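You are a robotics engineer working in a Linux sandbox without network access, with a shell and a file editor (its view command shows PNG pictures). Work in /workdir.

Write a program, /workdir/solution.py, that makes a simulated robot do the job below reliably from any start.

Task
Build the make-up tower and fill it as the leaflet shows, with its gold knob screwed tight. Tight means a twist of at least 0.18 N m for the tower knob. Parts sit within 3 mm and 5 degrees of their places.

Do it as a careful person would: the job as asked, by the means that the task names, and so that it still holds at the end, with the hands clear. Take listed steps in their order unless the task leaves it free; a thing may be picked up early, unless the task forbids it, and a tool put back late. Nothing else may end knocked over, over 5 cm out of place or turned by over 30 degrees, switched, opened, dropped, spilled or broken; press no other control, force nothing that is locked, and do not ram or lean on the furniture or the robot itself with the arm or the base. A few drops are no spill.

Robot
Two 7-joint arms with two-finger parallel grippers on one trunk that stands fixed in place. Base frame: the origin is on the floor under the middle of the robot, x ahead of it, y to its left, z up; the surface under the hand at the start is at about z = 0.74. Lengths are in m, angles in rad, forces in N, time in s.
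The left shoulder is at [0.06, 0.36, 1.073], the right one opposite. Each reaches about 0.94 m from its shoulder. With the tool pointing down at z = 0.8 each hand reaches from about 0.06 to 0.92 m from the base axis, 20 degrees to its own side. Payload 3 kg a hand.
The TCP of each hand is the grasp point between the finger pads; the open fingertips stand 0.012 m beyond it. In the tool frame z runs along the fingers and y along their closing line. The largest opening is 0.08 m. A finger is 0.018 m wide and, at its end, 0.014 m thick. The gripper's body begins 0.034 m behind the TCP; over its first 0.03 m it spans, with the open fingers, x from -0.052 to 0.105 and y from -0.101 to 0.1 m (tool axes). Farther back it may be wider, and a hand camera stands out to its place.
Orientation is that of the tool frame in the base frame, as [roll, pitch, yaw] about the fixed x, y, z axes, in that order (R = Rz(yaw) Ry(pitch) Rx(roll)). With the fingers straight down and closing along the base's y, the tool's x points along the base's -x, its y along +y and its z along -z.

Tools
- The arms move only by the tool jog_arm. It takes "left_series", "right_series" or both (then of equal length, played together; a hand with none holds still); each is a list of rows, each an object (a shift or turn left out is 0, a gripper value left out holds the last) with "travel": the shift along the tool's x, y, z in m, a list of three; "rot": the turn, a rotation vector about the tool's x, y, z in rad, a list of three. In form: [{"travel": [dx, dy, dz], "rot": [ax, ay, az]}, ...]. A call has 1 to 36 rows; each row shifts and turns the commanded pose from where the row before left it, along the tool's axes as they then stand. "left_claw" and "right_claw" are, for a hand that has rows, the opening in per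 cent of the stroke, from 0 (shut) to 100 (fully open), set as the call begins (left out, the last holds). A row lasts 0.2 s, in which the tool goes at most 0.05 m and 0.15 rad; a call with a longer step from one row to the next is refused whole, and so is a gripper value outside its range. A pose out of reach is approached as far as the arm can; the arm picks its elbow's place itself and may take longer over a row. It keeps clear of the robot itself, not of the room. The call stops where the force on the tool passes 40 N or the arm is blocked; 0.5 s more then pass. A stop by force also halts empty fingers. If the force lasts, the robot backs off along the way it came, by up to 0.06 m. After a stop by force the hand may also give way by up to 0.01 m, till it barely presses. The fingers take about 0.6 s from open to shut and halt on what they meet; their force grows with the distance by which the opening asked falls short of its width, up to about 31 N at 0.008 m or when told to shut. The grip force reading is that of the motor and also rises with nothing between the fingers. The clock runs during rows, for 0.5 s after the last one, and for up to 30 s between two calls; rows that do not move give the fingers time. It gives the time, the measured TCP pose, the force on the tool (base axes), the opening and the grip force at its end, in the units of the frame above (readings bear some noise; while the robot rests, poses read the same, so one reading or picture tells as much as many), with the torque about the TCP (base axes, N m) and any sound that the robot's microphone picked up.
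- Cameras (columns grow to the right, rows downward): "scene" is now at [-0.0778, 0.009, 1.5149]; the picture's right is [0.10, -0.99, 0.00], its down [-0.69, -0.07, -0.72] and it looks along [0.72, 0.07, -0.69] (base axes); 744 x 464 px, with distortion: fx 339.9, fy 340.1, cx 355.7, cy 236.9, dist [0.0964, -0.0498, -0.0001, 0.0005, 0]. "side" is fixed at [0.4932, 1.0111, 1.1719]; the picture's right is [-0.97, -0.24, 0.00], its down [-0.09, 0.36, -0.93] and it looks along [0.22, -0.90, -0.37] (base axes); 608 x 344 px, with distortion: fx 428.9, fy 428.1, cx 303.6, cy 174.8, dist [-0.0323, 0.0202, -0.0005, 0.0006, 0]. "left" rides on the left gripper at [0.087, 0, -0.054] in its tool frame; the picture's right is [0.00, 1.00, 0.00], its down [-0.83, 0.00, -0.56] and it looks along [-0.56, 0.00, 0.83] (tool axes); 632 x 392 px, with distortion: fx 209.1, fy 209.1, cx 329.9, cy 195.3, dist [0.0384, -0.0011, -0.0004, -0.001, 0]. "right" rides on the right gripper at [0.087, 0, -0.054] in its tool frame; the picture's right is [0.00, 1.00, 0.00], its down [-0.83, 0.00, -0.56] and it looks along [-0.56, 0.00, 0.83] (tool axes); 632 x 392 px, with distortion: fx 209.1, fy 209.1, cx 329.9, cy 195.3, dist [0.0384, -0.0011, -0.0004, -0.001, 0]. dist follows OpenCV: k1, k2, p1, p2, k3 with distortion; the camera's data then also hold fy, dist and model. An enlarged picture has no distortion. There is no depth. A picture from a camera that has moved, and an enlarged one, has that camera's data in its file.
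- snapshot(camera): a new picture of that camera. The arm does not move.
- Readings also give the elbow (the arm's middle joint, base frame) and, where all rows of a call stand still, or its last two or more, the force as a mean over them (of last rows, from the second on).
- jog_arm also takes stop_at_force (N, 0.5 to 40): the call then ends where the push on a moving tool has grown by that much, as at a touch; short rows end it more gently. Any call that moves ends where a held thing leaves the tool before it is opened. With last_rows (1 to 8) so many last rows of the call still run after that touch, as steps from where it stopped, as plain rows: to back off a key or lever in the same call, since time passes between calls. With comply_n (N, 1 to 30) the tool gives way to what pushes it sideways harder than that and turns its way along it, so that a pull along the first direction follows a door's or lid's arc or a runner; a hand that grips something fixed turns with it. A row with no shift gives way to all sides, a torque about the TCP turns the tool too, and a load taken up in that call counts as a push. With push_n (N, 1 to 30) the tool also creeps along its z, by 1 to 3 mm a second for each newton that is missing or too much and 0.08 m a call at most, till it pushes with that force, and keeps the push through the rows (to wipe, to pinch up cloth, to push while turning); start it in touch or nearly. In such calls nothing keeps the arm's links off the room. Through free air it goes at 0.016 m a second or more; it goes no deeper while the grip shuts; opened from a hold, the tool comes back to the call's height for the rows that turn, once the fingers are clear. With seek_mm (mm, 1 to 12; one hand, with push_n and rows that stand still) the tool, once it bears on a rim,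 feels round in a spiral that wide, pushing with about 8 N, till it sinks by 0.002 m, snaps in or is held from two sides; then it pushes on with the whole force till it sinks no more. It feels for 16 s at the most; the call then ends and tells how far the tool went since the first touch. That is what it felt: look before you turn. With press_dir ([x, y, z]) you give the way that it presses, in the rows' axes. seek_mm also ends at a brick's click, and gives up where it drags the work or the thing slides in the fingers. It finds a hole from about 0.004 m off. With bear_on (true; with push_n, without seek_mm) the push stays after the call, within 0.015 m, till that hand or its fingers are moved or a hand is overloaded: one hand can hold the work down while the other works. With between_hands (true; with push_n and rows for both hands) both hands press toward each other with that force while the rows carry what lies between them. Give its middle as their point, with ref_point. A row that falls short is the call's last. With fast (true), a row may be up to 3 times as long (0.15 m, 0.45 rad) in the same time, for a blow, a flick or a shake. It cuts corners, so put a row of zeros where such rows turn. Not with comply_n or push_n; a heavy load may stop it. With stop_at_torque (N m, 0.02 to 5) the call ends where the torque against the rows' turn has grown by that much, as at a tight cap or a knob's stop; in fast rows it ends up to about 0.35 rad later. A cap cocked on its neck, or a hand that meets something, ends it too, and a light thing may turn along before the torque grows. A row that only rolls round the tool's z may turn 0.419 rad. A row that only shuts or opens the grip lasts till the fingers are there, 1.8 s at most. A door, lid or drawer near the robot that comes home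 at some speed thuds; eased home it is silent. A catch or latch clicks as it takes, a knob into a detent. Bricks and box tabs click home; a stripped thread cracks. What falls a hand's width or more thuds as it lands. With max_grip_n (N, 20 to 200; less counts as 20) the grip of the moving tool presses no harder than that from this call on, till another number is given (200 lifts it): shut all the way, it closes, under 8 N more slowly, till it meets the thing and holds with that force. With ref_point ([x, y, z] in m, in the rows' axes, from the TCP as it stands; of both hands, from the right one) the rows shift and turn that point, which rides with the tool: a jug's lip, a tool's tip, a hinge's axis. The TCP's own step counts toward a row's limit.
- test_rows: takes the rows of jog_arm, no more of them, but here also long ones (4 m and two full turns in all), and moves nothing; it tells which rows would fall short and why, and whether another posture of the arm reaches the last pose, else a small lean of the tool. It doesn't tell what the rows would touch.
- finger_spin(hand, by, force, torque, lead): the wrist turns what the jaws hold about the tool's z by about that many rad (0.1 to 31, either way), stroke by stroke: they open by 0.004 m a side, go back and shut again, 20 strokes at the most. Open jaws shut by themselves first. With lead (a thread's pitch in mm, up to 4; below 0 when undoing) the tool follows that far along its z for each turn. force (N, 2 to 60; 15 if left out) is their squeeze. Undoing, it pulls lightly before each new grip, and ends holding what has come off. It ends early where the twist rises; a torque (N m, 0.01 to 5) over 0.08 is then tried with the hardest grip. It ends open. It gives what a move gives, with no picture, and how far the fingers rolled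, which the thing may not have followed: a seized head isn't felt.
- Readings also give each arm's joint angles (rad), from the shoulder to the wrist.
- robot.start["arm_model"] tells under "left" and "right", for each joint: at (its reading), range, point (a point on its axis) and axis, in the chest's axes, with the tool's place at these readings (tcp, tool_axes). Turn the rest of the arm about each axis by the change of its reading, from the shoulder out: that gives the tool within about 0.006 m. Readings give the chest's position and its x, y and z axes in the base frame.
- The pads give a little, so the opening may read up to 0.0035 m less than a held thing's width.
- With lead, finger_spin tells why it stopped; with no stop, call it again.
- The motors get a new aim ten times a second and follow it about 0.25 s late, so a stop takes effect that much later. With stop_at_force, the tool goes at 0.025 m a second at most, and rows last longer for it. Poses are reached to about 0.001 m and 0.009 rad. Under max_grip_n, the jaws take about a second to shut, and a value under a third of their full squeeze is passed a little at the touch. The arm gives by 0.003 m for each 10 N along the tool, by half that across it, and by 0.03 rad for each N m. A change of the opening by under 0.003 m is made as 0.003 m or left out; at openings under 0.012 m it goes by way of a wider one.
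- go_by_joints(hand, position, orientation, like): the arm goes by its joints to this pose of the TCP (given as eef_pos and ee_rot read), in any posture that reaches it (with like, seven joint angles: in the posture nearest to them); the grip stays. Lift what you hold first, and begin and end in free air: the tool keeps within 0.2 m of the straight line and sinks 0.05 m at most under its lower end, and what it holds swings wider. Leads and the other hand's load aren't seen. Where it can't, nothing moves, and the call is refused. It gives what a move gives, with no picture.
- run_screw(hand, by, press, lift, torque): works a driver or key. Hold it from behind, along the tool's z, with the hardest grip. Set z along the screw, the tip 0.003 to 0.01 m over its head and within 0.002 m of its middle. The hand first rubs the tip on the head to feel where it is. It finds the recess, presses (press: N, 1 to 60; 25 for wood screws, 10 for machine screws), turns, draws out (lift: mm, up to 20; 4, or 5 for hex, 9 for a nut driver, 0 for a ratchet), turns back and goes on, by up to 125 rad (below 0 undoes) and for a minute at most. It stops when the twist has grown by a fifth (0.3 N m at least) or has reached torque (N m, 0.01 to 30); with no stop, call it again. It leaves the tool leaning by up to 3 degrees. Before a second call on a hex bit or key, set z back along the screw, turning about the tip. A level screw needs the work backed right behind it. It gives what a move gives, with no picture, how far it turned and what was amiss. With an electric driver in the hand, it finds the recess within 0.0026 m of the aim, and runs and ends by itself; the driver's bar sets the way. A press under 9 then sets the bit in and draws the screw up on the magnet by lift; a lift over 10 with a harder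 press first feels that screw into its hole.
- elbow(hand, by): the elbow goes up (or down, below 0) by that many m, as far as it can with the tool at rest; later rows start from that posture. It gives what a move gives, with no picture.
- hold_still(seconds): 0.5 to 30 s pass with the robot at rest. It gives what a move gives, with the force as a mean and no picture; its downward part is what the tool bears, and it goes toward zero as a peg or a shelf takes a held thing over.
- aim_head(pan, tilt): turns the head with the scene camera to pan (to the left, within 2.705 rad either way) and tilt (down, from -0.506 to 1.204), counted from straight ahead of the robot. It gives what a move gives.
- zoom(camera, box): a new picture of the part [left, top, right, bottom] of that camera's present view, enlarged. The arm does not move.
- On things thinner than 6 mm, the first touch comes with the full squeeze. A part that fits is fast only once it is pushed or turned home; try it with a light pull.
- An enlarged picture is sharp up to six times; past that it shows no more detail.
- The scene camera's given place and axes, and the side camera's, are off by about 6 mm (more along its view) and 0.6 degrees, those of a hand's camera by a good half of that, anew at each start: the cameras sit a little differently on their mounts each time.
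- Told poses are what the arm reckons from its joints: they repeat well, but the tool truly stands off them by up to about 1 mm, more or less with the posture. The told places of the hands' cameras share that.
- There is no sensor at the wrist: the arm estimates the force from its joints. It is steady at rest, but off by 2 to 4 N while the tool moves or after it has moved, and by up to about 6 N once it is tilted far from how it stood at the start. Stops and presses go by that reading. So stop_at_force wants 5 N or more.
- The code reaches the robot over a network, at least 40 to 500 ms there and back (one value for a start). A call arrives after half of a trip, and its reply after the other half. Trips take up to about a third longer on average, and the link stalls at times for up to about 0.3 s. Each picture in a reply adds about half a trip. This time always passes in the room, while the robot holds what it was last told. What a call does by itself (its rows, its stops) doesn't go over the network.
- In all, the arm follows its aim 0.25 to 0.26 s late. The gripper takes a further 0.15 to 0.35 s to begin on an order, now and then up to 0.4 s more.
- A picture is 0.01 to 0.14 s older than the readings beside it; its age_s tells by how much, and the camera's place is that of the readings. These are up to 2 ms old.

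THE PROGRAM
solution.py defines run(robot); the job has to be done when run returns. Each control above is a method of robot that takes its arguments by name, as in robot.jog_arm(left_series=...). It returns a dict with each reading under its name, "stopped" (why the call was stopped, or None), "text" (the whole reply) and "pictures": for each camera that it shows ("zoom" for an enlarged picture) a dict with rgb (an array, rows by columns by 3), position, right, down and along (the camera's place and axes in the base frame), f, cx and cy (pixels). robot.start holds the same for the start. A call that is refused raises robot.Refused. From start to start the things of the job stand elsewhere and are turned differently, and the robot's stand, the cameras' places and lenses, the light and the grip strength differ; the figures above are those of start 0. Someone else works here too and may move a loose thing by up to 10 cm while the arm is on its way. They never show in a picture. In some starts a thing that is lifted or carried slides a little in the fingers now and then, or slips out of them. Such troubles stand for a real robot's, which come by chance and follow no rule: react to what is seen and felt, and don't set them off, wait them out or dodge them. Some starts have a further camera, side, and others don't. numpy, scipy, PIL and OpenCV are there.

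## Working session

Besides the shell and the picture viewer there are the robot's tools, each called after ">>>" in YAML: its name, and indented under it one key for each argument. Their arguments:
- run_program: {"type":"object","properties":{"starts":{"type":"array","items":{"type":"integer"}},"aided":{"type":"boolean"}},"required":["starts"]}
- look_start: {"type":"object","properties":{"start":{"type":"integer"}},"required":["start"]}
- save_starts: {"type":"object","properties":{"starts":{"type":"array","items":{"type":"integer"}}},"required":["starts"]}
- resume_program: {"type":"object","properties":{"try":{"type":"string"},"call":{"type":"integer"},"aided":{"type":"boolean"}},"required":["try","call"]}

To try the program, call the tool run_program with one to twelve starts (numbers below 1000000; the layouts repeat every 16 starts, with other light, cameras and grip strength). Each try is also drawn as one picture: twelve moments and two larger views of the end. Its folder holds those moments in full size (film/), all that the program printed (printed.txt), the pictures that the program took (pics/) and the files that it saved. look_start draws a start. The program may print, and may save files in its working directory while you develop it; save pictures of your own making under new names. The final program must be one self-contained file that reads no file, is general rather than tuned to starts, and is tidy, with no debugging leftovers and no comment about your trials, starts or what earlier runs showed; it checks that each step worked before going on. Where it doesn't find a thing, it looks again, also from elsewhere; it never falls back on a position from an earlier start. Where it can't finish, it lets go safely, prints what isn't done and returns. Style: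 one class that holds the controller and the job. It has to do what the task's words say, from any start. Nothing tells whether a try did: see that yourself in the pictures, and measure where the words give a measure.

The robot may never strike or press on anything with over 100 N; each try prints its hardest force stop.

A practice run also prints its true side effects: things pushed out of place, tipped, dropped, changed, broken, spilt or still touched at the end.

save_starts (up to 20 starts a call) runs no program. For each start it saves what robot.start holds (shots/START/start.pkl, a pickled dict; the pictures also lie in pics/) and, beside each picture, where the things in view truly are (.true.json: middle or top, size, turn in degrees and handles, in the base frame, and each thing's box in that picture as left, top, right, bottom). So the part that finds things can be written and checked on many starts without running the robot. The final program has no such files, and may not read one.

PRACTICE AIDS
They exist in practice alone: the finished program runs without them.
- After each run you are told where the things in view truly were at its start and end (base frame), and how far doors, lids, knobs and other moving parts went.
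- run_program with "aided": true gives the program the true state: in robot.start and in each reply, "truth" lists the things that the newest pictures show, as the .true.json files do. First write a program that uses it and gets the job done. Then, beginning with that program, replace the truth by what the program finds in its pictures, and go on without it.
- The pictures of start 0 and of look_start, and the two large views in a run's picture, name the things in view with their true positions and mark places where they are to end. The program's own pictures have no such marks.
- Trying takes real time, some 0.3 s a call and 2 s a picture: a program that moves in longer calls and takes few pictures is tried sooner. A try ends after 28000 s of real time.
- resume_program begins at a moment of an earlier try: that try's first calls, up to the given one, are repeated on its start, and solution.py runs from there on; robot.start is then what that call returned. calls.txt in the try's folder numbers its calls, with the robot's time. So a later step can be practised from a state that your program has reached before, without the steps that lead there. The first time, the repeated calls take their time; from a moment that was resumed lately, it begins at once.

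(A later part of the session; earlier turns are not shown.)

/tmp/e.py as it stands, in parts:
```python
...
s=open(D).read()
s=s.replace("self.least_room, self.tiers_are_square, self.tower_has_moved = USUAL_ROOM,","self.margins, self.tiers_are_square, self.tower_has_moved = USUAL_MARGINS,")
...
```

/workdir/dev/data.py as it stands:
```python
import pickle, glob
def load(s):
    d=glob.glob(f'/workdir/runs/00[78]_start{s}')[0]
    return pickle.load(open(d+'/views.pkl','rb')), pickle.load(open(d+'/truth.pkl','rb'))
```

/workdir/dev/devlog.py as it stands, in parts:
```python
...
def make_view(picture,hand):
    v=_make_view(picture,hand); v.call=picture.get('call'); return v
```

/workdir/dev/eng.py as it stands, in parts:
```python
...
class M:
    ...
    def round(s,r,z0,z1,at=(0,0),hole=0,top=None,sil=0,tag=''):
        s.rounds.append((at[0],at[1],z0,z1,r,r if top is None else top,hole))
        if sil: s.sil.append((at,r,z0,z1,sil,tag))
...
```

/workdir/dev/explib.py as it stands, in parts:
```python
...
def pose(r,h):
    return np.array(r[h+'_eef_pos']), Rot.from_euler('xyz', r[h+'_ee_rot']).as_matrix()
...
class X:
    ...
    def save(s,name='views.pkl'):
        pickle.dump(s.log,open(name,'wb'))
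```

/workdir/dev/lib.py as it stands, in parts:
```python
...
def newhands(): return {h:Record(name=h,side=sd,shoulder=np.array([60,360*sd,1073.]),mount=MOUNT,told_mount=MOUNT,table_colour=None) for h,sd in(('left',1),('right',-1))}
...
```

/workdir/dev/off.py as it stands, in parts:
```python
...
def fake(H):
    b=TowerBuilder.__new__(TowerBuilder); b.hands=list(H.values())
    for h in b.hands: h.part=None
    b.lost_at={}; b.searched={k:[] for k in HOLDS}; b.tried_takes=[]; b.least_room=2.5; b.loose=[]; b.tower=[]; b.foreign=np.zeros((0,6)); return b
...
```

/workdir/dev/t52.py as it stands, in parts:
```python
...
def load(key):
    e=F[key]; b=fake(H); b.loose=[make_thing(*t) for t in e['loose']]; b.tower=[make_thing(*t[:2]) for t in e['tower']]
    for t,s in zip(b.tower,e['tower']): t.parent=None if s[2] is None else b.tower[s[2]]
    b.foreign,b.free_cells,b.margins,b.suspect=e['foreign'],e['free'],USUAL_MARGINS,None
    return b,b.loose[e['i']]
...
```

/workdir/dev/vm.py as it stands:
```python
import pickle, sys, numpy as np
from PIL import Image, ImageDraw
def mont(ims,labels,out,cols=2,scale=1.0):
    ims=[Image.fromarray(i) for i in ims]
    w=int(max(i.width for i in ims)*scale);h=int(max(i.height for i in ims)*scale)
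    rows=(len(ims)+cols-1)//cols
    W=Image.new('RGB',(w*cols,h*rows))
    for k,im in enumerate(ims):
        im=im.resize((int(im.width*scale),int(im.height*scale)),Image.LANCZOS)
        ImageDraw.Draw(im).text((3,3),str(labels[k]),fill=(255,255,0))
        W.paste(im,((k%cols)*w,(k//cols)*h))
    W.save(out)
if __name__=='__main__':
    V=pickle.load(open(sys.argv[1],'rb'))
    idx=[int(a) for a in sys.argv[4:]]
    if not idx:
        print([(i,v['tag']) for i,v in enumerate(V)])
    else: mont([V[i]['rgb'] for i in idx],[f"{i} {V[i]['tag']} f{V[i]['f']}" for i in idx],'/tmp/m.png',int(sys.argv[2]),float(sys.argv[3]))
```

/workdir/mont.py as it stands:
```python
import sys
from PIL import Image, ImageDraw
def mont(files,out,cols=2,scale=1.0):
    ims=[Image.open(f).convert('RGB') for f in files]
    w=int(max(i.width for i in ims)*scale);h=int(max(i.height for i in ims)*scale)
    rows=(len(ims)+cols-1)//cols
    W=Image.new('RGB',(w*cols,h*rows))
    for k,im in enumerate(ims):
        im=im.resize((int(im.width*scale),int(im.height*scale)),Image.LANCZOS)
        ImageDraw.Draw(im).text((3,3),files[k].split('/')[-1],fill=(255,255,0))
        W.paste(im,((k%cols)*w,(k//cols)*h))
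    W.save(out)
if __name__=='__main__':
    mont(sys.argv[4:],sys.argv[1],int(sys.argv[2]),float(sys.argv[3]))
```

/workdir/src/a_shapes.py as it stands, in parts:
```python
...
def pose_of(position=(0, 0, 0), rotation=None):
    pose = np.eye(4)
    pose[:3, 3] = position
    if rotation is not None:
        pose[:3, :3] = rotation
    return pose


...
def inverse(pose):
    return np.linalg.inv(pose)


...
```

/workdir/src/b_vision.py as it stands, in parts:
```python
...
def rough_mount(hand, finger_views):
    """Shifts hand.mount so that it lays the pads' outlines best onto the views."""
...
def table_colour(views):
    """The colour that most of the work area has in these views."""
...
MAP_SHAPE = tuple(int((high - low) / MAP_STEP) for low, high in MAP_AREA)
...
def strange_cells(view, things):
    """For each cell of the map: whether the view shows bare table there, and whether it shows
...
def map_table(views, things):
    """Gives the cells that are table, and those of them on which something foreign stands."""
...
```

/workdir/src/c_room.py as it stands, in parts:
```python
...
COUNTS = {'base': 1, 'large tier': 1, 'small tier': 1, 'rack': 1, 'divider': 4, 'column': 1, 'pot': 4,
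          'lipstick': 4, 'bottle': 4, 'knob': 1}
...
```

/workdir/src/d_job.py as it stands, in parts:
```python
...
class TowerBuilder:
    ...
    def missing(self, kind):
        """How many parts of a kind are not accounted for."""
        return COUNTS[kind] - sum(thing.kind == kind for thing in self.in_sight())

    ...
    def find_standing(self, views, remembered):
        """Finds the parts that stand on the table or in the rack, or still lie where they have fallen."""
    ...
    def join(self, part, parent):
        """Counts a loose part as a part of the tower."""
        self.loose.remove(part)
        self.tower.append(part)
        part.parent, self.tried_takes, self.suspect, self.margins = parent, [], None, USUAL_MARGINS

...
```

```bash
cd /workdir && sed -n 286,335p src/b_vision.py; sed -n 518,560p src/b_vision.py; cat dev/devlog.py
```

```text
# ------------------------------------------------------------------ finding parts by their colours

def table_colour(views):
    """The colour that most of the work area has in these views."""
    spots = lattice(np.arange(560, 950, 10.0), np.arange(-500, 500, 10.0), [TABLE_Z])
    colours = np.vstack([lookup(view, view.image, project(view, spots[visible(view, spots, [])])[0]) for view in views])
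    tints = np.diff(np.log(colours + 6), axis=1)
    common = np.median(tints, axis=0)
    for width in (0.08, 0.05, 0.03):
        alike = np.linalg.norm(tints - common, axis=1) < width
        common = tints[alike].mean(0)
    return colours[alike].mean(0)


def skin_samples(view, shape, pose, others=()):
    """The visible points of a part's surface, their paints and the area that each shows to the view."""
    points, normals = apply(pose, shape.skin[:, :3]), shape.skin[:, 3:6] @ pose[:3, :3].T
    rays = camera_of(view)[:3, 3] - points
    areas = shape.skin[:, 6] * (normals * rays).sum(1) / np.linalg.norm(rays, axis=1)
    seen = areas > 0.2 * shape.skin[:, 6]
    bodies = [(shape.solids, pose), *in_front(view, shape, pose, others)]
    seen[seen] = unhidden(view, (points + 0.3 * normals)[seen], bodies)
    return points[seen], shape.skin[seen, 7].astype(int), areas[seen]


def explained(view, things):
    """A mask of the pixels that the hand covers or that may well show one of the things. It holds
    the height below which something more may be hidden there, and 0 at all other pixels."""
    tops, expected = np.zeros(view.image.shape[:2], np.float32), np.zeros(view.image.shape[:2], np.uint16)
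    solids = [(apply(thing.pose, corners(solid))[:, 2], solid, thing.pose)
              for thing in things for solid in thing.model.solids]
    for heights, solid, pose in sorted(solids, key=lambda entry: entry[0].max()):
        box, cover = coverage(view, solid, pose, 1.5)
        expected[box][(cover == 1) & (tops[box] < heights.min() + 1)] = 0
        expected[box][cover > 0] |= 1 << PAINT_INDEX[solid.paint] | 1 << PAINT_INDEX[IN_SHADE.get(solid.paint, solid.paint)]
        tops[box][cover > 0] = heights.max()
    covered = tops > 0
    colours, is_own = paints_of(view)[covered], (expected[covered][:, None] >> np.arange(len(PAINTS), dtype=np.uint16)) & 1
    own, foreign = (np.where(is_own == wanted, colours, -1)[:, PAINT_INDEX['table'] + 1:].max(1) for wanted in (1, 0))
    tops[covered] = np.where(foreign > np.maximum(0.3, own + 0.3), 0, np.where(own > 0.5, tops[covered], np.inf))
    return np.where(hand_mask(view), np.inf, tops)


def matches_at(view, mask, points, table, layers=Ellipsis):
    """A table's colour matches at the points, and which of them tell something: a masked pixel
    only speaks against a point, and only if that is too high to be hidden."""
    pixels = project(view, points)[0]
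    matches, cover = lookup(view, table, pixels, layers), lookup(view, mask, pixels)
    return matches, inside(view, pixels) & ((cover == 0) | (matches < 0) & (points[..., 2] > cover + 1))
    return fit.colour > 0.1 and fit.support > 0.4 and fit.colour + fit.support > 0.9


# ------------------------------------------------------------------ the table as a map

MAP_AREA = ((450, 1150), (-800, 850))
MAP_STEP = 5.0
MAP_SHAPE = tuple(int((high - low) / MAP_STEP) for low, high in MAP_AREA)
MAP_CELLS = lattice(*[cell_centres(low, high, MAP_STEP) for low, high in MAP_AREA], [TABLE_Z])


def strange_cells(view, things):
    """For each cell of the map: whether the view shows bare table there, and whether it shows
    something that is none of the things."""
    pixels = project(view, MAP_CELLS)[0]
    telling = inside(view, pixels, 2) & (lookup(view, explained(view, things), pixels) == 0)
    bare = lookup(view, paints_of(view), pixels, PAINT_INDEX['table']) > -0.5
    return (telling & bare).reshape(MAP_SHAPE), (telling & ~bare).reshape(MAP_SHAPE)


def opened(cells, size):
    return cv2.morphologyEx(cells.astype(np.uint8), cv2.MORPH_OPEN, np.ones((size, size), np.uint8)).astype(bool)


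def map_table(views, things):
    """Gives the cells that are table, and those of them on which something foreign stands."""
    bare, strange = np.any([strange_cells(view, things) for view in views], axis=0)
    _, labels, stats, _ = cv2.connectedComponentsWithStats(opened(bare, 3).astype(np.uint8))
    largest = labels == 1 + stats[1:, cv2.CC_STAT_AREA].argmax()
    top = np.zeros(MAP_SHAPE, np.uint8)
    cv2.fillConvexPoly(top, cv2.convexHull(cv2.findNonZero(largest.astype(np.uint8))), 1)
    known = np.zeros(len(MAP_CELLS), bool)
    for thing in things:
        known |= np.linalg.norm((MAP_CELLS - centre_of(thing))[:, :2], axis=1) < thing.model.radius + 20
    return top.astype(bool), opened(top.astype(bool) & strange & ~bare & ~known.reshape(MAP_SHAPE), 4)


import pickle, time, atexit
class Dev:
    def __init__(s): s.log=[]; s.t=0; s.n=0; s.calls=0; s.stop=True; s.lines=[]; s.tries=[]
    def begin(s,robot):
        np.set_printoptions(suppress=True,linewidth=200,precision=2)
        s.f=open('log.txt','w'); s.pk=open('fits.pkl','wb'); s.t0=time.time()
        for name in ('jog_arm','zoom','hold_still','finger_spin','test_rows','elbow','go_by_joints'):
            def wrapped(fn=getattr(robot,name),**kw):
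                s.calls+=1; r=fn(**kw); s.t=r.get('time',s.t) or s.t
                if 'zoom' in r.get('pictures',{}): r['pictures']['zoom']['call']=s.calls
                return r
            setattr(robot,name,wrapped)
    def say(s,*a):
        print(f'[{s.calls} {s.t:.0f}'+(f' real {time.time()-s.t0:.0f}]' if a[0]=='PICK' else ']'),*[f'{x:.2f}' if isinstance(x,float) else x for x in a],file=s.f); s.f.flush()
    def dump(s,**d): pickle.dump(dict(d,call=s.calls),s.pk); s.pk.flush()
    def view(s,v): return dict(hand=v.hand.name,tool=v.tool,gap=v.gap,mount=v.hand.mount,focal=v.focal,centre=v.centre,call=v.call,colour=v.hand.table_colour)
    def jog(s,b,hand,goal,n,opt):
        e=inverse(goal)@hand.tool
        s.say('  jog',hand.name[0],n,goal[:3,3].round(),'err',(hand.tool-goal)[:3,3],(1000*vector_of(e[:3,:3])).round(),'F',np.array(b.reply[hand.name+'_force']),'gap',hand.gap,{k[-4:]:round(v,1) for k,v in opt.items()},b.reply['stopped'] or '')
        if 'blocked' in b.reply['text'] or 'out of reach' in b.reply['text']: s.say('NOTE',b.reply['text'].replace(chr(10),' | '))
    def elbow(s,b,hand,tag): s.say('  elbow',tag,hand.name[0],hand.elbow.round(),np.array(b.reply[hand.name+'_joint angles']),(hand.tool-hand.aim)[:3,3],b.reply['stopped'] or '')
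    def fit(s,b,tag,thing,views,fit,frame=None):
        R=(frame if frame is not None else pose_of(rotation=about_z(heading(views[-1].tool))))[:3,:3]
        s.say(' ',tag,thing.kind,'d',(fit.pose-thing.pose)[:3,3]@R,(1000*vector_of(fit.pose[:3,:3]@thing.pose[:3,:3].T)@R).round(),'z',fit.pose[2,3],'sup',float(fit.support),fit.count)
        s.dump(tag=tag,kind=thing.kind,before=thing.pose,pose=fit.pose,support=fit.support,views=[s.view(v) for v in views],others=[(t.kind,t.pose) for t in b.in_sight(thing)])
    def around(s,thing,score):
        if score<0.15: s.say('  around',thing.kind,thing.pose[:2,3].round(),float(score))
    def adopt(s,kind,fits,likely,last):
        if likely:
            b=max(likely,key=lambda f:f.colour+f.support); s.lines.append(f'{kind[:3]}{b.colour*100:.0f}/{b.support*100:.0f}'); fits=[f for f in fits if f is not b]
        if fits and (last or not likely):
            b=max(fits,key=lambda f:f.colour+f.support); s.lines.append(f'({"" if likely else kind[:3]}{b.colour*100:.0f}/{b.support*100:.0f})')
    def survey(s,b,views):
        s.say('survey',' '.join(s.lines),'missing',{k:b.missing(k) for k in COUNTS if b.missing(k)}); s.lines=[]
        s.dump(tag='survey',views=[s.view(v) for v in views],loose=[(t.kind,t.pose) for t in b.loose],tower=[(t.kind,t.pose) for t in b.tower])
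    def fallen(s,b,thing,views,fit):
        kind,spot=thing.kind,centre_of(thing)
        s.say('NOTE fallen',kind,spot.round(),'->',fit.pose[:3,3].round(1),'axis',fit.pose[:3,2],'col',float(fit.colour),'sup',float(fit.support),fit.count)
        s.say('   tries',' | '.join(s.tries)); s.tries=[]
        s.dump(tag='fallen',kind=kind,spot=spot,guess=thing.pose,pose=fit.pose,views=[s.view(v) for v in views],others=[(t.kind,t.pose) for t in b.in_sight()])
    def map(s,b,table,foreign): s.dump(tag='map',table=table,foreign=foreign)
    def plan(s,b,p):
        s.say('PICK',p.thing.kind,p.hand.name,p.take[:3,3].round(),'->',p.put[:3,3].round(),'h','DRAG' if p.hold in (PINCH,RAKE) else p.hold.height,p.hold.flat,'leans',float(lean(p.take)),float(lean(p.put)),'tools',float(lean(p.take@p.grip@np.diag([1,-1,-1,1]))),float(lean(p.put@p.grip@np.diag([1,-1,-1,1]))),'cost',float(p.cost),'tilt',float(np.arccos(np.clip(-p.grip[2,2],-1,1))),'yaws',float(heading(p.take@p.grip)),float(heading(p.put@p.grip)))
    def press(s,b,hand,goal):
        now=hand.tool@hand.grip; R=about_z(heading(hand.tool))
        s.say(' PRESS',hand.part.kind,(now-goal)[:3,3]@R,(1000*vector_of(now[:3,:3]@goal[:3,:3].T)@R).round(),'F',np.array(b.reply[hand.name+'_force'])@R)
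    def setback(s,b,e):
        s.say('SETBACK',e); s.dump(tag='state',loose=[(t.kind,t.pose) for t in b.loose],tower=[(t.kind,t.pose) for t in b.tower],foreign=b.foreign,free=b.free_cells,hands=[(h.tool,h.part and h.part.kind,h.grip) for h in b.hands]); s.n+=1
        if s.n>DEV_SETBACKS: globals()['MOST_SETBACKS_IN_A_ROW']=0
DEV=Dev(); DEV_SETBACKS=15
_make_view=make_view
def make_view(picture,hand):
    v=_make_view(picture,hand); v.call=picture.get('call'); return v
```

```bash
cd /workdir/runs/047_start106/pics && ls *zoom.png | sort -n | head -45 | tr '\n' ' '; python /workdir/mont.py /tmp/m.png 3 0.6 051_zoom.png 052_zoom.png 060_zoom.png 067_zoom.png 079_zoom.png 085_zoom.png $(ls *zoom.png | sort -n | sed -n 27,35p)
```

```text
005_zoom.png 006_zoom.png 007_zoom.png 008_zoom.png 009_zoom.png 010_zoom.png 015_zoom.png 019_zoom.png 023_zoom.png 028_zoom.png 033_zoom.png 037_zoom.png 041_zoom.png 046_zoom.png 051_zoom.png 052_zoom.png 053_zoom.png 054_zoom.png 060_zoom.png 061_zoom.png 066_zoom.png 067_zoom.png 072_zoom.png 073_zoom.png 078_zoom.png 079_zoom.png 084_zoom.png 085_zoom.png 088_zoom.png 093_zoom.png 094_zoom.png 098_zoom.png 104_zoom.png 112_zoom.png 113_zoom.png 114_zoom.png 115_zoom.png 120_zoom.png 121_zoom.png 125_zoom.png 126_zoom.png 132_zoom.png 133_zoom.png 138_zoom.png 139_zoom.png 
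```

View /tmp/m.png

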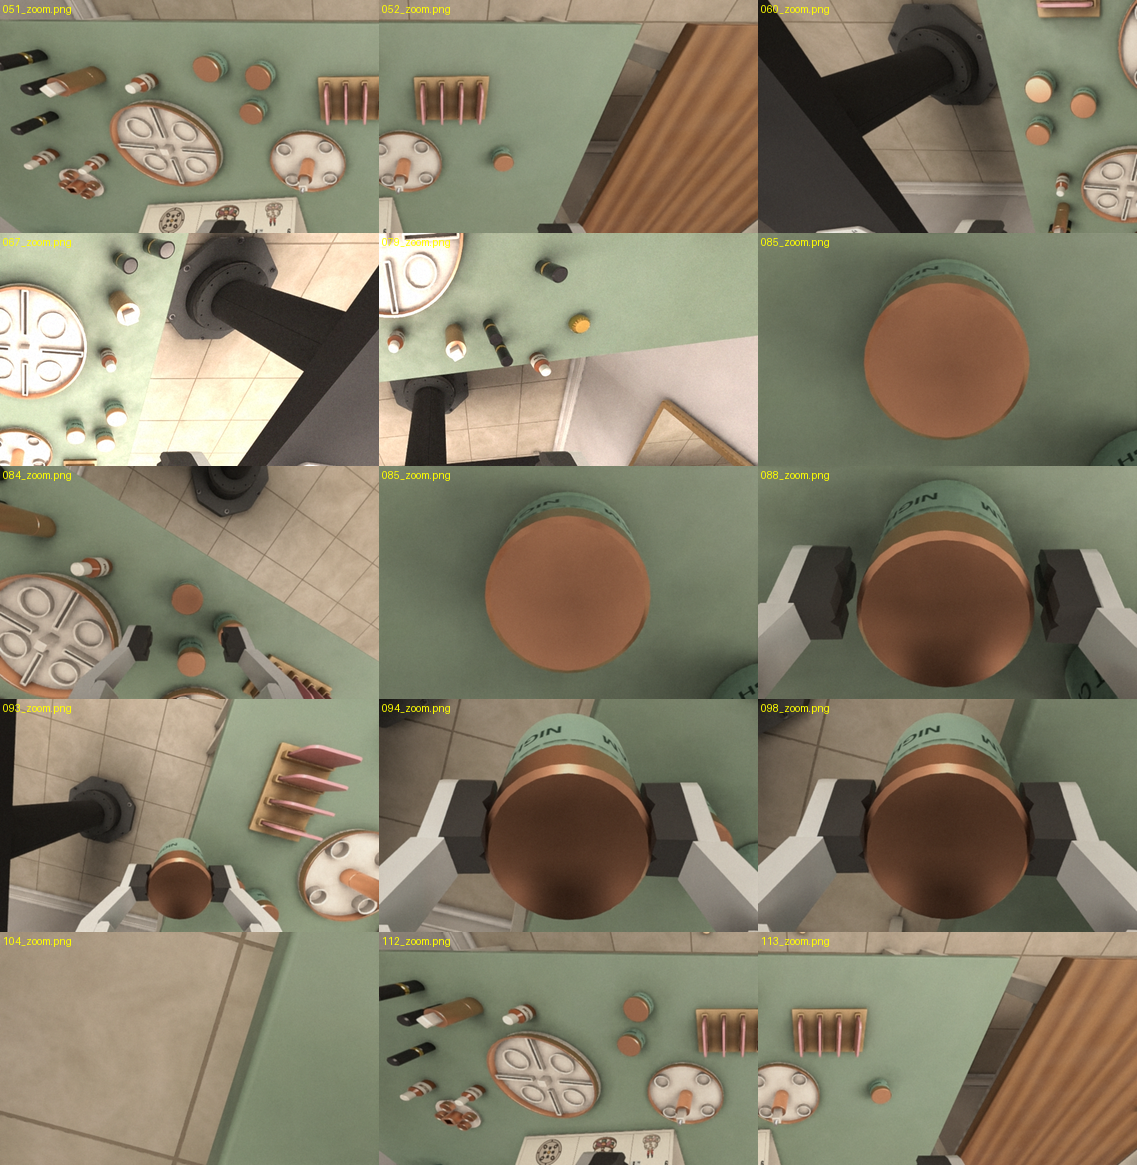

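```bash
cd /workdir && cat runs/047_start106/pics/067_zoom.json; echo; cat dev/off.py | head -40; sed -n 1,48p src/b_vision.py
```

```text
{"position": [0.7303, -0.2867, 1.1329], "right": [-1.0, 0.0007, -0.0024], "down": [-0.0008, 0.8242, 0.5664], "along": [0.0023, 0.5664, -0.8242], "f": 382.3, "cx": 99.9, "cy": 239.2, "age_s": 0.042}
exec(open('/workdir/dev/lib.py').read())
exec(compile(open('/workdir/src/d_job.py').read(),'d_job','exec'))
exec(open('/workdir/dev/devlog.py').read())
DEV.f=sys.stdout; DEV.t0=time.time(); DEV.dump=lambda **d:None
def fake(H):
    b=TowerBuilder.__new__(TowerBuilder); b.hands=list(H.values())
    for h in b.hands: h.part=None
    b.lost_at={}; b.searched={k:[] for k in HOLDS}; b.tried_takes=[]; b.least_room=2.5; b.loose=[]; b.tower=[]; b.foreign=np.zeros((0,6)); return b
def mapimg(table,foreign,things):
    im=np.zeros((*MAP_SHAPE,3),np.uint8); im[table]=(90,140,90); im[foreign]=(255,60,60); im=cv2.resize(im,None,fx=2,fy=2,interpolation=0)
    for t in things:
        for w in uprights([t]):
            p=lambda x,y:(int((y+800)/2.5),int((x-450)/2.5)); cv2.line(im,p(*w[:2]),p(*w[2:4]),(255,255,255),max(1,int(w[4]/1.25)))
    return im[::-1,::-1].copy()


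# ------------------------------------------------------------------ pictures

def make_view(picture, hand):
    """A picture of a hand's camera, with the tool's pose and opening at that moment."""
    return Record(hand=hand, tool=hand.tool, gap=hand.gap, paints=None,
                  image=cv2.GaussianBlur(picture['rgb'].astype(np.float32), (0, 0), 0.8),
                  focal=picture['f'], centre=np.array([picture['cx'], picture['cy']]) - 0.5)


def camera_of(view):
    return view.tool @ view.hand.mount


def project(view, points):
    """Pixels and depths of points; those behind the camera land far outside the picture."""
    seen = apply(inverse(camera_of(view)), points)
    depth = np.maximum(seen[..., 2], 1e-3)
    return seen[..., :2] / depth[..., None] * view.focal + view.centre, depth


def inside(view, pixels, border=0):
    rows, columns = view.image.shape[:2]
    return ((pixels >= border) & (pixels <= [columns - 1 - border, rows - 1 - border])).all(-1)


def lookup(view, table, pixels, layers=Ellipsis):
    """The entries of a per-pixel table at the pixels, which are kept within the picture."""
    rows, columns = view.image.shape[:2]
    index = np.clip(pixels + 0.5, 0, [columns - 1, rows - 1]).astype(int)
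    return table[index[..., 1], index[..., 0], layers]


def paints_of(view):
    """For each pixel and paint: 1 where the colour is that paint's, down to -1 where it is not."""
    if view.paints is None:
        red, green, blue = np.moveaxis(np.log((view.image + 6) / (view.hand.table_colour + 6)), -1, 0)
        features = (red + green + blue) / 3, red - green, green - blue
        layers = []
        for ranges in PAINTS.values():
            miss = sum((np.clip(value, *span) - value) ** 2 / scale ** 2
                       for value, span, scale in zip(features, ranges, (0.2, 0.05, 0.05)))
            layers.append(2 * np.exp(-miss) - 1)
        view.paints = np.stack(layers, -1).astype(np.float32)
    return view.paints
```

```bash
cd /workdir && export OMP_NUM_THREADS=1 OPENBLAS_NUM_THREADS=1 && grep -n "def newhands" -A14 dev/lib.py dev/*.py | head -24; cat > dev/fin.py <<'E'
# views of a try that has no dev log
exec(open('/workdir/dev/rl.py').read())
class Plain:
    def __init__(s,name):
        s.d=glob.glob(f'/workdir/runs/{name}')[0]; s.H=newhands()
        calls=[l.split() for l in open(s.d+'/calls.txt')]; z=[int(c[0]) for c in calls if c and c[0].isdigit() and 'zoom' in c]
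        pics=sorted(glob.glob(s.d+'/pics/*_zoom.png'),key=lambda p:int(os.path.basename(p).split('_')[0])); s.pic=dict(zip(z,pics))
    def view(s,call,name=None,gap=80):
        j=json.load(open(s.pic[call][:-3]+'json')); h=s.H[name or ('left' if j['position'][1]>0 else 'right')]
        cam=pose_of(1000*np.array(j['position']),Rotation.from_matrix(np.array([j['right'],j['down'],j['along']]).T).as_matrix())
        h.tool=cam@inverse(h.told_mount); h.gap=gap; rgb=np.array(Image.open(s.pic[call]).convert('RGB'))
        v=make_view(dict(j,rgb=rgb,call=call),h); v.rgb=rgb; return v
    def calibrate(s):
        for n,ov,pad in (('left',(4,5),8),('right',(6,7),9)):
            h=s.H[n]; h.pads=[s.view(pad,n)]; rough_mount(h,h.pads); h.table_colour=table_colour([s.view(c,n) for c in ov])
E
cat > dev/t63.py <<'E'
exec(open('/workdir/dev/fin.py').read())
r=Plain('047_start106'); r.calibrate(); print([h.table_colour for h in r.H.values()])
calls=[41,42,43,44,48,49,53,54,58,59,63,64]; views=[r.view(c) for c in calls]; ims=[]
for v in views:
    bare,strange=strange_cells(v,[]); im=np.zeros((*MAP_SHAPE,3),np.uint8); im[bare]=(90,200,90); im[strange]=(120,40,40); im=im[::-1,::-1].copy(); cv2.putText(im,str(v.call),(5,20),0,.6,(255,255,255)); ims.append(im)
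t,f=map_table(views,[]); im=np.zeros((*MAP_SHAPE,3),np.uint8); im[t]=(90,200,90); im[f]=(255,40,40); ims+=[im[::-1,::-1]]+[0*im]*3
Image.fromarray(np.vstack([np.hstack(ims[i:i+4]) for i in range(0,16,4)])).save('/tmp/m.png')
E
python dev/t63.py
```

```text
dev/lib.py:9:def newhands(): return {h:Record(name=h,side=sd,shoulder=np.array([60,360*sd,1073.]),mount=MOUNT,told_mount=MOUNT,table_colour=None) for h,sd in(('left',1),('right',-1))}
dev/lib.py-10-def toolpose(r,h): return pose_of(np.array(r[h+'_eef_pos'])*1000,Rotation.from_euler('xyz',r[h+'_ee_rot']).as_matrix())
dev/lib.py-11-def mk(d,H):
dev/lib.py-12-    h=d['cam']; H[h].tool=toolpose(d['r'],h); H[h].gap=d['r'][h+'_finger_gap']*1000; v=make_view(d,H[h]); v.rgb=d['rgb']; v.tag=d['tag']; return v
dev/lib.py-13-def truth_things(T):
dev/lib.py-14-    out=[]
dev/lib.py-15-    for t in T:
dev/lib.py-16-        k=KIND[t['name']]; c=np.array(t['centre'])*1000
dev/lib.py-17-        out.append(Record(kind=k,model=MODELS[k],pose=pose_of([c[0],c[1],748 if k=='divider' else 740],about_z(np.radians(t['yaw'])))))
dev/lib.py-18-    return out
dev/lib.py-19-def overlay(v,things,fingers=False,r=14):
dev/lib.py-20-    im=np.clip(v.image,0,255).astype(np.uint8).copy() if not hasattr(v,'rgb') else v.rgb.copy()
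dev/lib.py-21-    S=[edge_samples(v,t.model,t.pose,[o for o in things if o is not t]) for t in things]
dev/lib.py-22-    if fingers: S.append(finger_edges(v))
dev/lib.py-23-    for P,T,s in S:
--
dev/lib.py:9:def newhands(): return {h:Record(name=h,side=sd,shoulder=np.array([60,360*sd,1073.]),mount=MOUNT,told_mount=MOUNT,table_colour=None) for h,sd in(('left',1),('right',-1))}
dev/lib.py-10-def toolpose(r,h): return pose_of(np.array(r[h+'_eef_pos'])*1000,Rotation.from_euler('xyz',r[h+'_ee_rot']).as_matrix())
dev/lib.py-11-def mk(d,H):
dev/lib.py-12-    h=d['cam']; H[h].tool=toolpose(d['r'],h); H[h].gap=d['r'][h+'_finger_gap']*1000; v=make_view(d,H[h]); v.rgb=d['rgb']; v.tag=d['tag']; return v
dev/lib.py-13-def truth_things(T):
dev/lib.py-14-    out=[]
dev/lib.py-15-    for t in T:
dev/lib.py-16-        k=KIND[t['name']]; c=np.array(t['centre'])*1000
[array([121.96 , 131.563, 107.71 ], dtype=float32), array([190.889, 201.595, 168.404], dtype=float32)]
```

View /tmp/m.png

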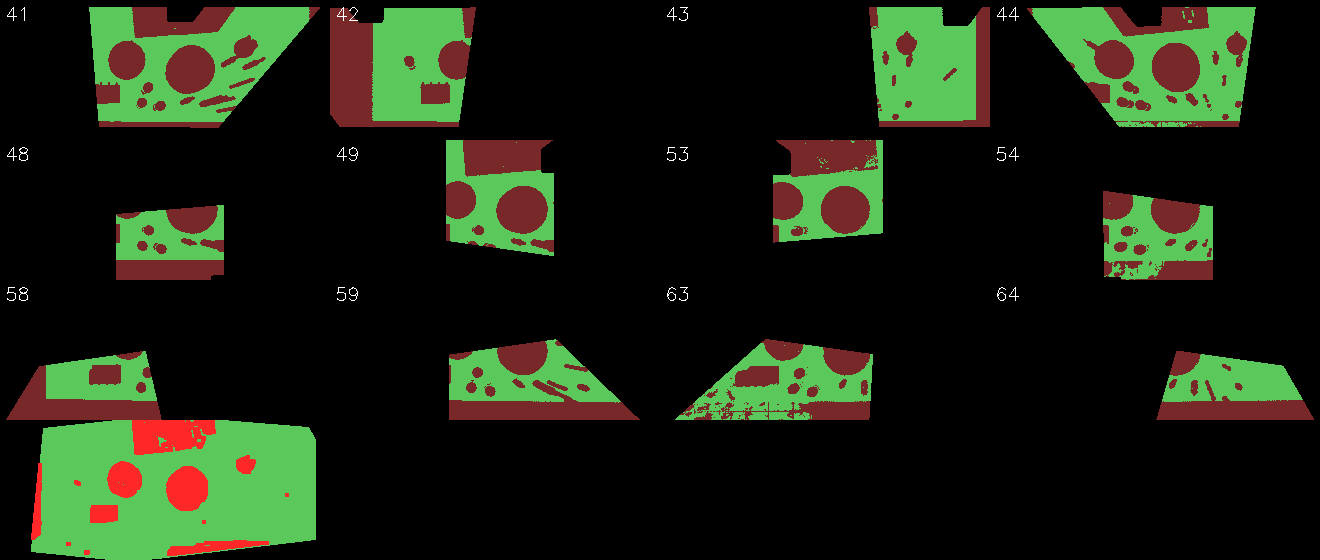

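```bash
cd /workdir && export OMP_NUM_THREADS=1 OPENBLAS_NUM_THREADS=1 && cat > dev/t64.py <<'E'
exec(open('/workdir/dev/fin.py').read())
out=[]
for d in sorted(glob.glob('/workdir/runs/0[34]*_start*')):
    try:
        r=Plain(os.path.basename(d))
        if 4 not in r.pic or 7 not in r.pic: continue
        for n,cs in (('left',(4,5)),('right',(6,7))):
            vs=[r.view(c,n) for c in cs]; out.append((table_colour(vs).round(),np.mean([(v.rgb.max(2)>250).mean() for v in vs]),os.path.basename(d),n))
    except Exception as e: pass
out.sort(key=lambda o:-o[0].max()); print(len(out))
for o in out[:14]+out[-4:]: print(o[0],round(o[1],3),*o[2:])
print(np.percentile([np.log(o[0][1]/o[0][0]) for o in out],[0,5,50,95,100]))
E
python dev/t64.py; cat > dev/t63.py <<'E'
exec(open('/workdir/dev/fin.py').read())
np.set_printoptions(suppress=True,precision=0)
r=Plain('047_start106'); r.calibrate(); b=fake(r.H)
calls=[41,42,43,44,48,49,53,54,58,59,63,64]; views=[r.view(c) for c in calls]
for n in (4,8,12):
    rem,b.loose=b.loose,[]; b.find_standing(views[:n],rem); print(n,' '.join(DEV.lines),{k:b.missing(k) for k in COUNTS if b.missing(k)}); DEV.lines=[]
    print([t.pose[:2,3] for t in b.loose if t.kind in('bottle','knob')])
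E
python dev/t63.py
```

```text
134
[191. 201. 168.] 0.125 047_start106 right
[164. 177. 147.] 0.076 044_start100 left
[154. 173. 146.] 0.053 044_start96 left
[155. 171. 139.] 0.04 042_start14 left
[162. 168. 139.] 0.061 033_start85 left
[140. 167. 142.] 0.031 032_start77 right
[151. 167. 147.] 0.034 047_start115 left
[144. 163. 135.] 0.04 031_start20 left
[140. 163. 143.] 0.023 033_start83 right
[152. 163. 132.] 0.043 043_start0 left
[149. 163. 137.] 0.035 047_start108 left
[140. 160. 135.] 0.025 032_start82 left
[149. 160. 134.] 0.027 033_start87 left
[152. 160. 130.] 0.04 033_start90 right
[89. 88. 83.] 0.006 038_start83 right
[70. 68. 65.] 0.005 039_start83 right
[69. 68. 64.] 0.007 038_start83 left
[53. 53. 49.] 0.01 039_start83 left
[-0.029  0.037  0.094  0.154  0.184]
4 bas41/62 (10/10) lar58/71 (58/70) sma39/68 (1/23) rac68/87 (71/73) 76/90|9/70|28/54 56/99|-45/51|-38/58 53/89|1/31|-51/68 35/93|-16/28|-36/32 (col30/49) pot70/71 pot71/60 pot72/57 pot72/55 lip52/82 (bot20/68) kno61/80 {'column': 1, 'lipstick': 3, 'bottle': 4}
[array([ 626., -390.])]
8 bas48/61 (48/60) lar47/53 (50/48) sma39/68 (37/68) rac70/80 (67/78) 79/69|10/69|22/47 56/99|-49/52|-37/60 52/84|-5/31|-51/66 35/93|-11/25|-34/32 col50/53 (24/25) pot71/74 pot63/56 pot57/47 pot49/54 (49/53) lip52/82 bot42/60 bot26/68 kno62/80 (61/80) {'lipstick': 3, 'bottle': 2}
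[array([645., -71.]), array([ 838., -280.]), array([ 626., -390.])]
12 bas42/54 (42/54) lar46/52 (45/45) sma39/68 (37/68) rac58/47 (58/45) 62/41|37/46|28/40 45/54|2/46|6/50 37/56|14/42|8/50 53/33|23/28|48/37 div52/52 col45/54 (43/49) pot71/73 pot45/48 lip52/82 (bot34/44) kno59/60 (58/61) {'divider': 3, 'pot': 2, 'lipstick': 3, 'bottle': 4}
[array([ 625., -389.])]
```

```bash
cd /workdir && sed -n 150,235p runs/047_start117/calls.txt | awk '{printf "%s:%s:%s ",$1,$2,substr($4,1,4)}'; cd runs/047_start117/pics; python - <<'E'
import glob,os,json
calls=[l.split() for l in open('../calls.txt')]; z=[int(c[0]) for c in calls if c and c[0].isdigit() and 'zoom' in c]
pics=sorted(glob.glob('*_zoom.png'),key=lambda p:int(p.split('_')[0]))
print(); print([(c,p[:3],[int(1000*x) for x in json.load(open(p[:-3]+'json'))['position']]) for c,p in zip(z,pics) if 110<c<200])
E
```

```text
150:353.7:jog_ 151:354.5:jog_ 152:355.6:hold 153:358.5:jog_ 154:360.3:jog_ 155:361.4:hold 156:361.5:zoom 157:361.7:zoom 158:361.9:zoom 159:362.1:zoom 160:385.7:jog_ 161:386.8:elbo 162:390.3:jog_ 163:391.4:hold 164:391.5:zoom 165:391.7:zoom 166:395.2:jog_ 167:398.6:jog_ 168:399.8:hold 169:399.9:zoom 170:400.0:zoom 171:433.6:jog_ 172:439.3:jog_ 173:440.4:hold 174:440.5:zoom 175:440.7:zoom 176:446.4:jog_ 177:452.1:jog_ 178:453.2:hold 179:453.3:zoom 180:453.5:zoom 181:489.3:jog_ 182:492.2:jog_ 183:493.3:hold 184:493.4:zoom 185:495.1:jog_ 186:496.2:hold 187:496.4:zoom 188:499.9:jog_ 189:501.0:hold 190:501.1:zoom 191:505.0:jog_ 192:506.3:elbo 193:507.4:hold 194:507.6:zoom 195:519.1:jog_ 196:520.3:hold 197:520.4:zoom 198:520.6:zoom 199:525.3:jog_ 200:526.4:hold 201:526.5:zoom 202:528.0:jog_ 203:534.9:jog_ 204:536.0:hold 205:536.1:zoom 206:536.3:zoom 207:536.5:zoom 208:541.2:jog_ 209:542.3:hold 210:542.4:zoom 211:543.3:jog_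 212:546.0:jog_ 213:546.9:jog_ 214:547.9:jog_ 215:549.7:jog_ 216:550.8:hold 217:551.0:zoom 218:554.0:jog_ 219:556.1:jog_ 220:557.2:hold 221:562.0:jog_ 222:563.9:jog_ 223:565.0:hold 224:565.1:zoom 225:565.3:zoom 226:565.5:zoom 227:565.6:zoom 228:583.3:zoom 229:583.5:zoom 230:583.7:zoom 231:583.9:zoom 232:601.2:zoom 233:601.4:zoom 234:601.6:zoom 235:601.8:zoom 
[(113, '133', [548, 111, 918]), (116, '136', [700, 326, 919]), (117, '137', [700, 326, 919]), (120, '140', [701, 325, 824]), (126, '147', [642, 18, 940]), (127, '148', [642, 18, 940]), (128, '149', [642, 18, 940]), (131, '152', [642, 17, 847]), (138, '160', [643, 17, 919]), (141, '163', [801, 305, 883]), (142, '164', [801, 305, 883]), (145, '167', [800, 305, 790]), (156, '179', [492, 301, 1172]), (157, '180', [492, 301, 1172]), (158, '181', [492, -301, 1173]), (159, '182', [492, -301, 1173]), (164, '188', [728, 286, 1133]), (165, '189', [728, 286, 1133]), (169, '193', [729, -286, 1133]), (170, '194', [729, -286, 1133]), (174, '199', [804, 173, 1131]), (175, '200', [804, 173, 1131]), (179, '204', [804, -172, 1132]), (180, '205', [804, -172, 1132]), (184, '210', [657, 293, 944]), (187, '213', [728, 285, 942]), (190, '216', [834, 361, 942]), (194, '220', [917, 267, 979]), (197, '224', [781, 178, 883]), (198, '225', [781, 178, 883])]
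```

```bash
cd /workdir/runs/047_start117/pics && sed -n 139,156p ../calls.txt | tr '\n' ';'; ls *zoom.png | sort -n | sed -n 15,18p; python /workdir/mont.py /tmp/m.png 3 0.6 $(ls *zoom.png | sort -n | sed -n 15p) 163_zoom.png 164_zoom.png 167_zoom.png 179_zoom.png 189_zoom.png 210_zoom.png 213_zoom.png 216_zoom.png 220_zoom.png 224_zoom.png $(ls *zoom.png | sort -n | tail -4 | head -1)
```

```text
139 337.7 s jog_arm;140 338.8 s hold_still;141 338.9 s zoom;142 339.1 s zoom;143 343.9 s jog_arm;144 345.0 s hold_still;145 345.1 s zoom;146 346.6 s jog_arm;147 349.4 s jog_arm;148 350.8 s jog_arm;149 352.8 s jog_arm;150 353.7 s jog_arm;151 354.5 s jog_arm;152 355.6 s hold_still;153 358.5 s jog_arm;154 360.3 s jog_arm;155 361.4 s hold_still;156 361.5 s zoom;053_zoom.png
054_zoom.png
055_zoom.png
056_zoom.png
```

View /tmp/m.png

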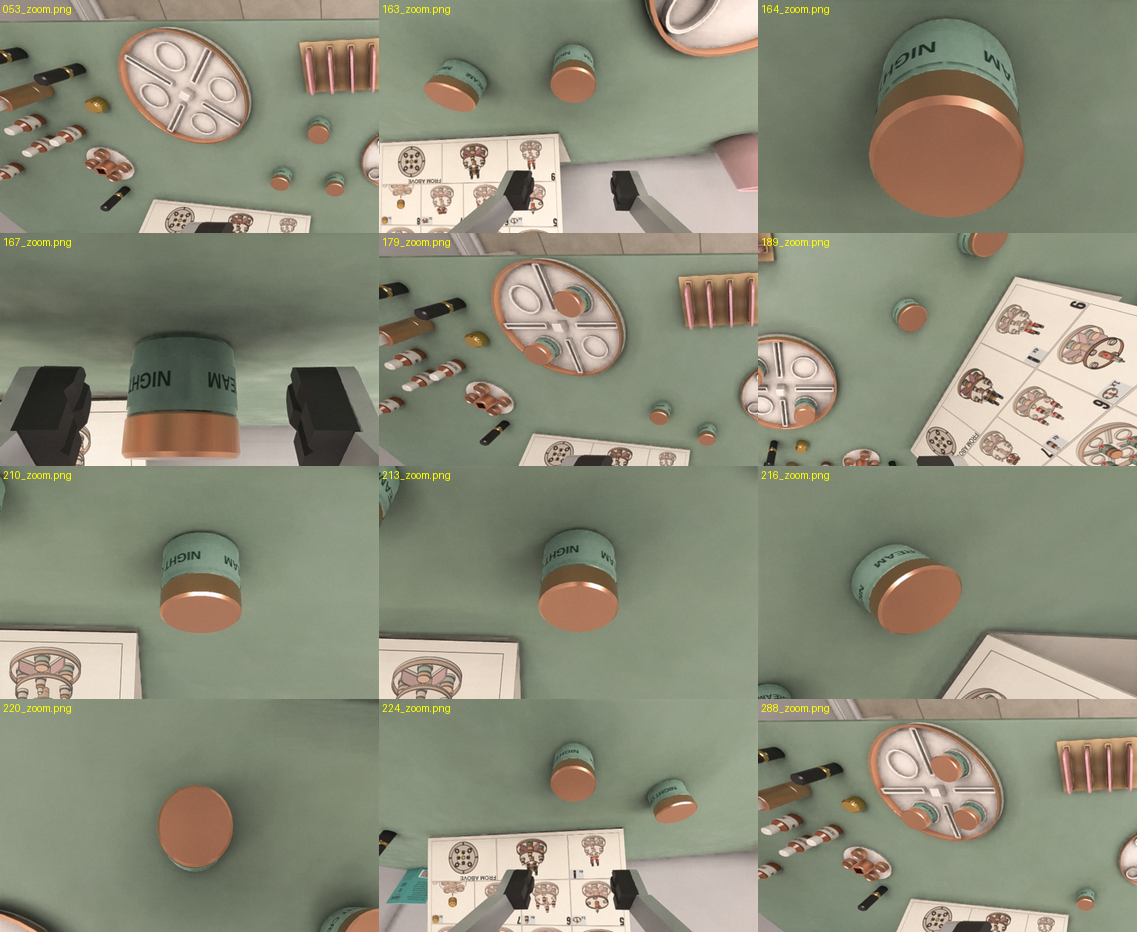

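```bash
cd /workdir && sed -n 336,445p src/b_vision.py && grep -h "PRESS" runs/04[3-6]*/log.txt | python -c "
import sys,re,collections
d=collections.defaultdict(list)
for l in sys.stdin:
    m=re.search(r'PRESS ([a-z ]+) \[([^\]]*)\]',l); d[m[1]].append(float(m[2].split()[2]))
for k,v in d.items(): print(k,len(v),sorted(v)[:4])"
```

```text
def colour_scores(shape, pose, shifts, views, masks, doubt=0.3, spot=None):
    """How well a part's colours, and those of the table round it, match at each shift of the pose.
    doubt counts as so many more views that tell nothing either way. With a spot, a view counts
    by how much larger the part looks than it would there."""
    middle = shifts.mean(0)
    pose, shifts = shifted(pose, middle), shifts - middle
    outward = np.c_[polar(1, cell_centres(0, TURN, TURN / 20)), np.zeros(20)]
    hull = apply(pose, shape.hull)
    halo = hull[(hull @ outward.T).argmax(0)] + 7 * outward
    halo[:, 2] = TABLE_Z
    total, evidence = np.zeros(len(shifts)), np.full(len(shifts), doubt)
    for view, mask in zip(views, masks):
        points, paints, areas = skin_samples(view, shape, pose)
        if not len(points):
            continue
        weights = areas / np.sqrt(np.bincount(paints, areas)[paints])
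        weights /= weights.sum()
        ring = halo[unhidden(view, halo, [(shape.solids, pose)]) & (hull[:, 2].min() < TABLE_Z + 3)]
        points, paints = np.vstack([points, ring]), np.r_[paints, np.full(len(ring), PAINT_INDEX['table'])]
        weights = np.r_[weights, np.full(len(ring), 0.02)]
        matches, telling = matches_at(view, mask, points + shifts[:, None], paints_of(view), paints)
        weights *= areas.sum() / shape.mean_area / weights.sum()
        if spot is not None:
            eye = camera_of(view)[:3, 3]
            telling = telling * np.sum((spot - eye) ** 2) / np.sum((points + shifts[:, None] - eye) ** 2, -1)
        total, evidence = total + (telling * matches) @ weights, evidence + telling @ weights
    return total / evidence


def colour_votes(shape, points, views, masks, white=1.0):
    """How many of the views show one of a part's paints at each point, less those that show
    something else. white is the most that a white pixel counts."""
    most = np.where(np.equal(shape.paints, PAINT_INDEX['white']), np.float32(white), np.float32(1))
    return sum(np.prod(matches_at(view, mask, points, np.minimum(paints_of(view)[..., shape.paints], most).max(-1)), 0)
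               for view, mask in zip(views, masks))


def best_apart(points, scores, apart, most):
    """The indices of the points with the highest scores that lie well apart."""
    scores, best = np.array(scores, float), []
    while len(best) < most and np.isfinite(scores).any():
        best.append(scores.argmax())
        scores[np.linalg.norm(points - points[best[-1]], axis=1) < apart] = -np.inf
    return best


SEARCH_AREA = ((500, 1030), (-720, 780))


def likely_places(shape, stances, views, masks, most):
    """Poses where a standing part may be, the likeliest first. stances are its poses at the origin."""
    step = 8.0 if shape.radius > 60 else 4.0
    spots = lattice(*[np.arange(low, high, step) for low, high in SEARCH_AREA], [0.0])
    seeds = spots[colour_votes(shape, spots + apply(stances[0], shape.centre), views, masks) > 0.3]
    blocks = np.unique(seeds // 100, axis=0, return_inverse=True)[1].ravel()
    poses, scores = [], []
    for stance, block in product(stances, np.unique(blocks)):
        shifts = seeds[blocks == block]
        for score, shift in zip(colour_scores(shape, stance, shifts, views, masks), shifts):
            if score > 0.05:
                poses.append(shifted(stance, shift))
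                scores.append(score)
    return [poses[i] for i in best_apart(np.array([pose[:3, 3] for pose in poses]), scores, 16, most)]


def likely_spots(shape, points, odds, views, masks, most):
    """Those of the points, each with its odds, round which the views show the most of a part's
    paints. White, which is all over the room, counts neither way."""
    votes = colour_votes(shape, points, views, masks, white=0)
    points, weights = points[votes > 1], (odds * votes ** 2)[votes > 1]
    clusters = cKDTree(points).query_ball_point(points, 20) if len(points) else []
    scores = [weights[cluster].sum() for cluster in clusters]
    return [np.average(points[clusters[i]], 0, weights[clusters[i]]) for i in best_apart(points, scores, 60, most)]


ON_TABLE = (6, 6, 0.2, 0.001, 0.001, 0.15)


def turned_starts(shape, pose):
    """The poses from which to fit a standing part whose turn about the vertical is known roughly or not at all."""
    span = {0: 0, QUARTER: QUARTER}.get(shape.period, 0.4)
    return [pose @ pose_of(rotation=about_z(turn)) for turn in cell_centres(-span / 2, span / 2, 5.5 / shape.radius)]


def fit_any_turn(shape, pose, views, others):
    rough = best_supported(fit_edges(shape, start, views, others, ON_TABLE, (8, 2, 1.2))
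                           for start in turned_starts(shape, pose))
    return fit_edges(shape, rough.pose, views, others, ON_TABLE)


def colour_score(shape, pose, views, masks):
    return colour_scores(shape, pose, np.zeros((1, 3)), views, masks)[0]


def colour_match(thing, views, others):
    """From 1, where the views show a thing's colours at its pose, over 0, where it is hidden, down to -1."""
    total, evidence = 0, 0.06 * thing.model.skin[:, 6].sum()
    for view in views:
        points, paints, areas = skin_samples(view, thing.model, thing.pose, others)
        pixels = project(view, points)[0]
        areas = areas * (inside(view, pixels) & ~lookup(view, hand_mask(view), pixels))
        total, evidence = total + areas @ lookup(view, paints_of(view), pixels, paints), evidence + areas.sum()
    return total / evidence


def attitudes_of(shape, step=0.4):
    """Rotations, about a step apart, that cover the ways in which a part can lie. Wide parts stay upright."""
    leans = np.linspace(0, np.pi, 1 + 2 * round(QUARTER / step))
bottle 55 [-1.57, -1.49, -1.47, -1.4]
lipstick 60 [-0.94, -0.93, -0.68, -0.64]
column 17 [-0.39, -0.34, -0.29, -0.12]
knob 17 [-0.96, 0.05, 0.26, 0.55]
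base 12 [-0.19, -0.12, 0.03, 0.21]
pot 57 [-2.55, -1.26, -0.5, -0.42]
divider 62 [-7.98, -3.78, -1.75, -0.59]
large tier 11 [-0.19, -0.15, -0.11, -0.1]
small tier 12 [-0.04, 0.02, 0.11, 0.41]
```

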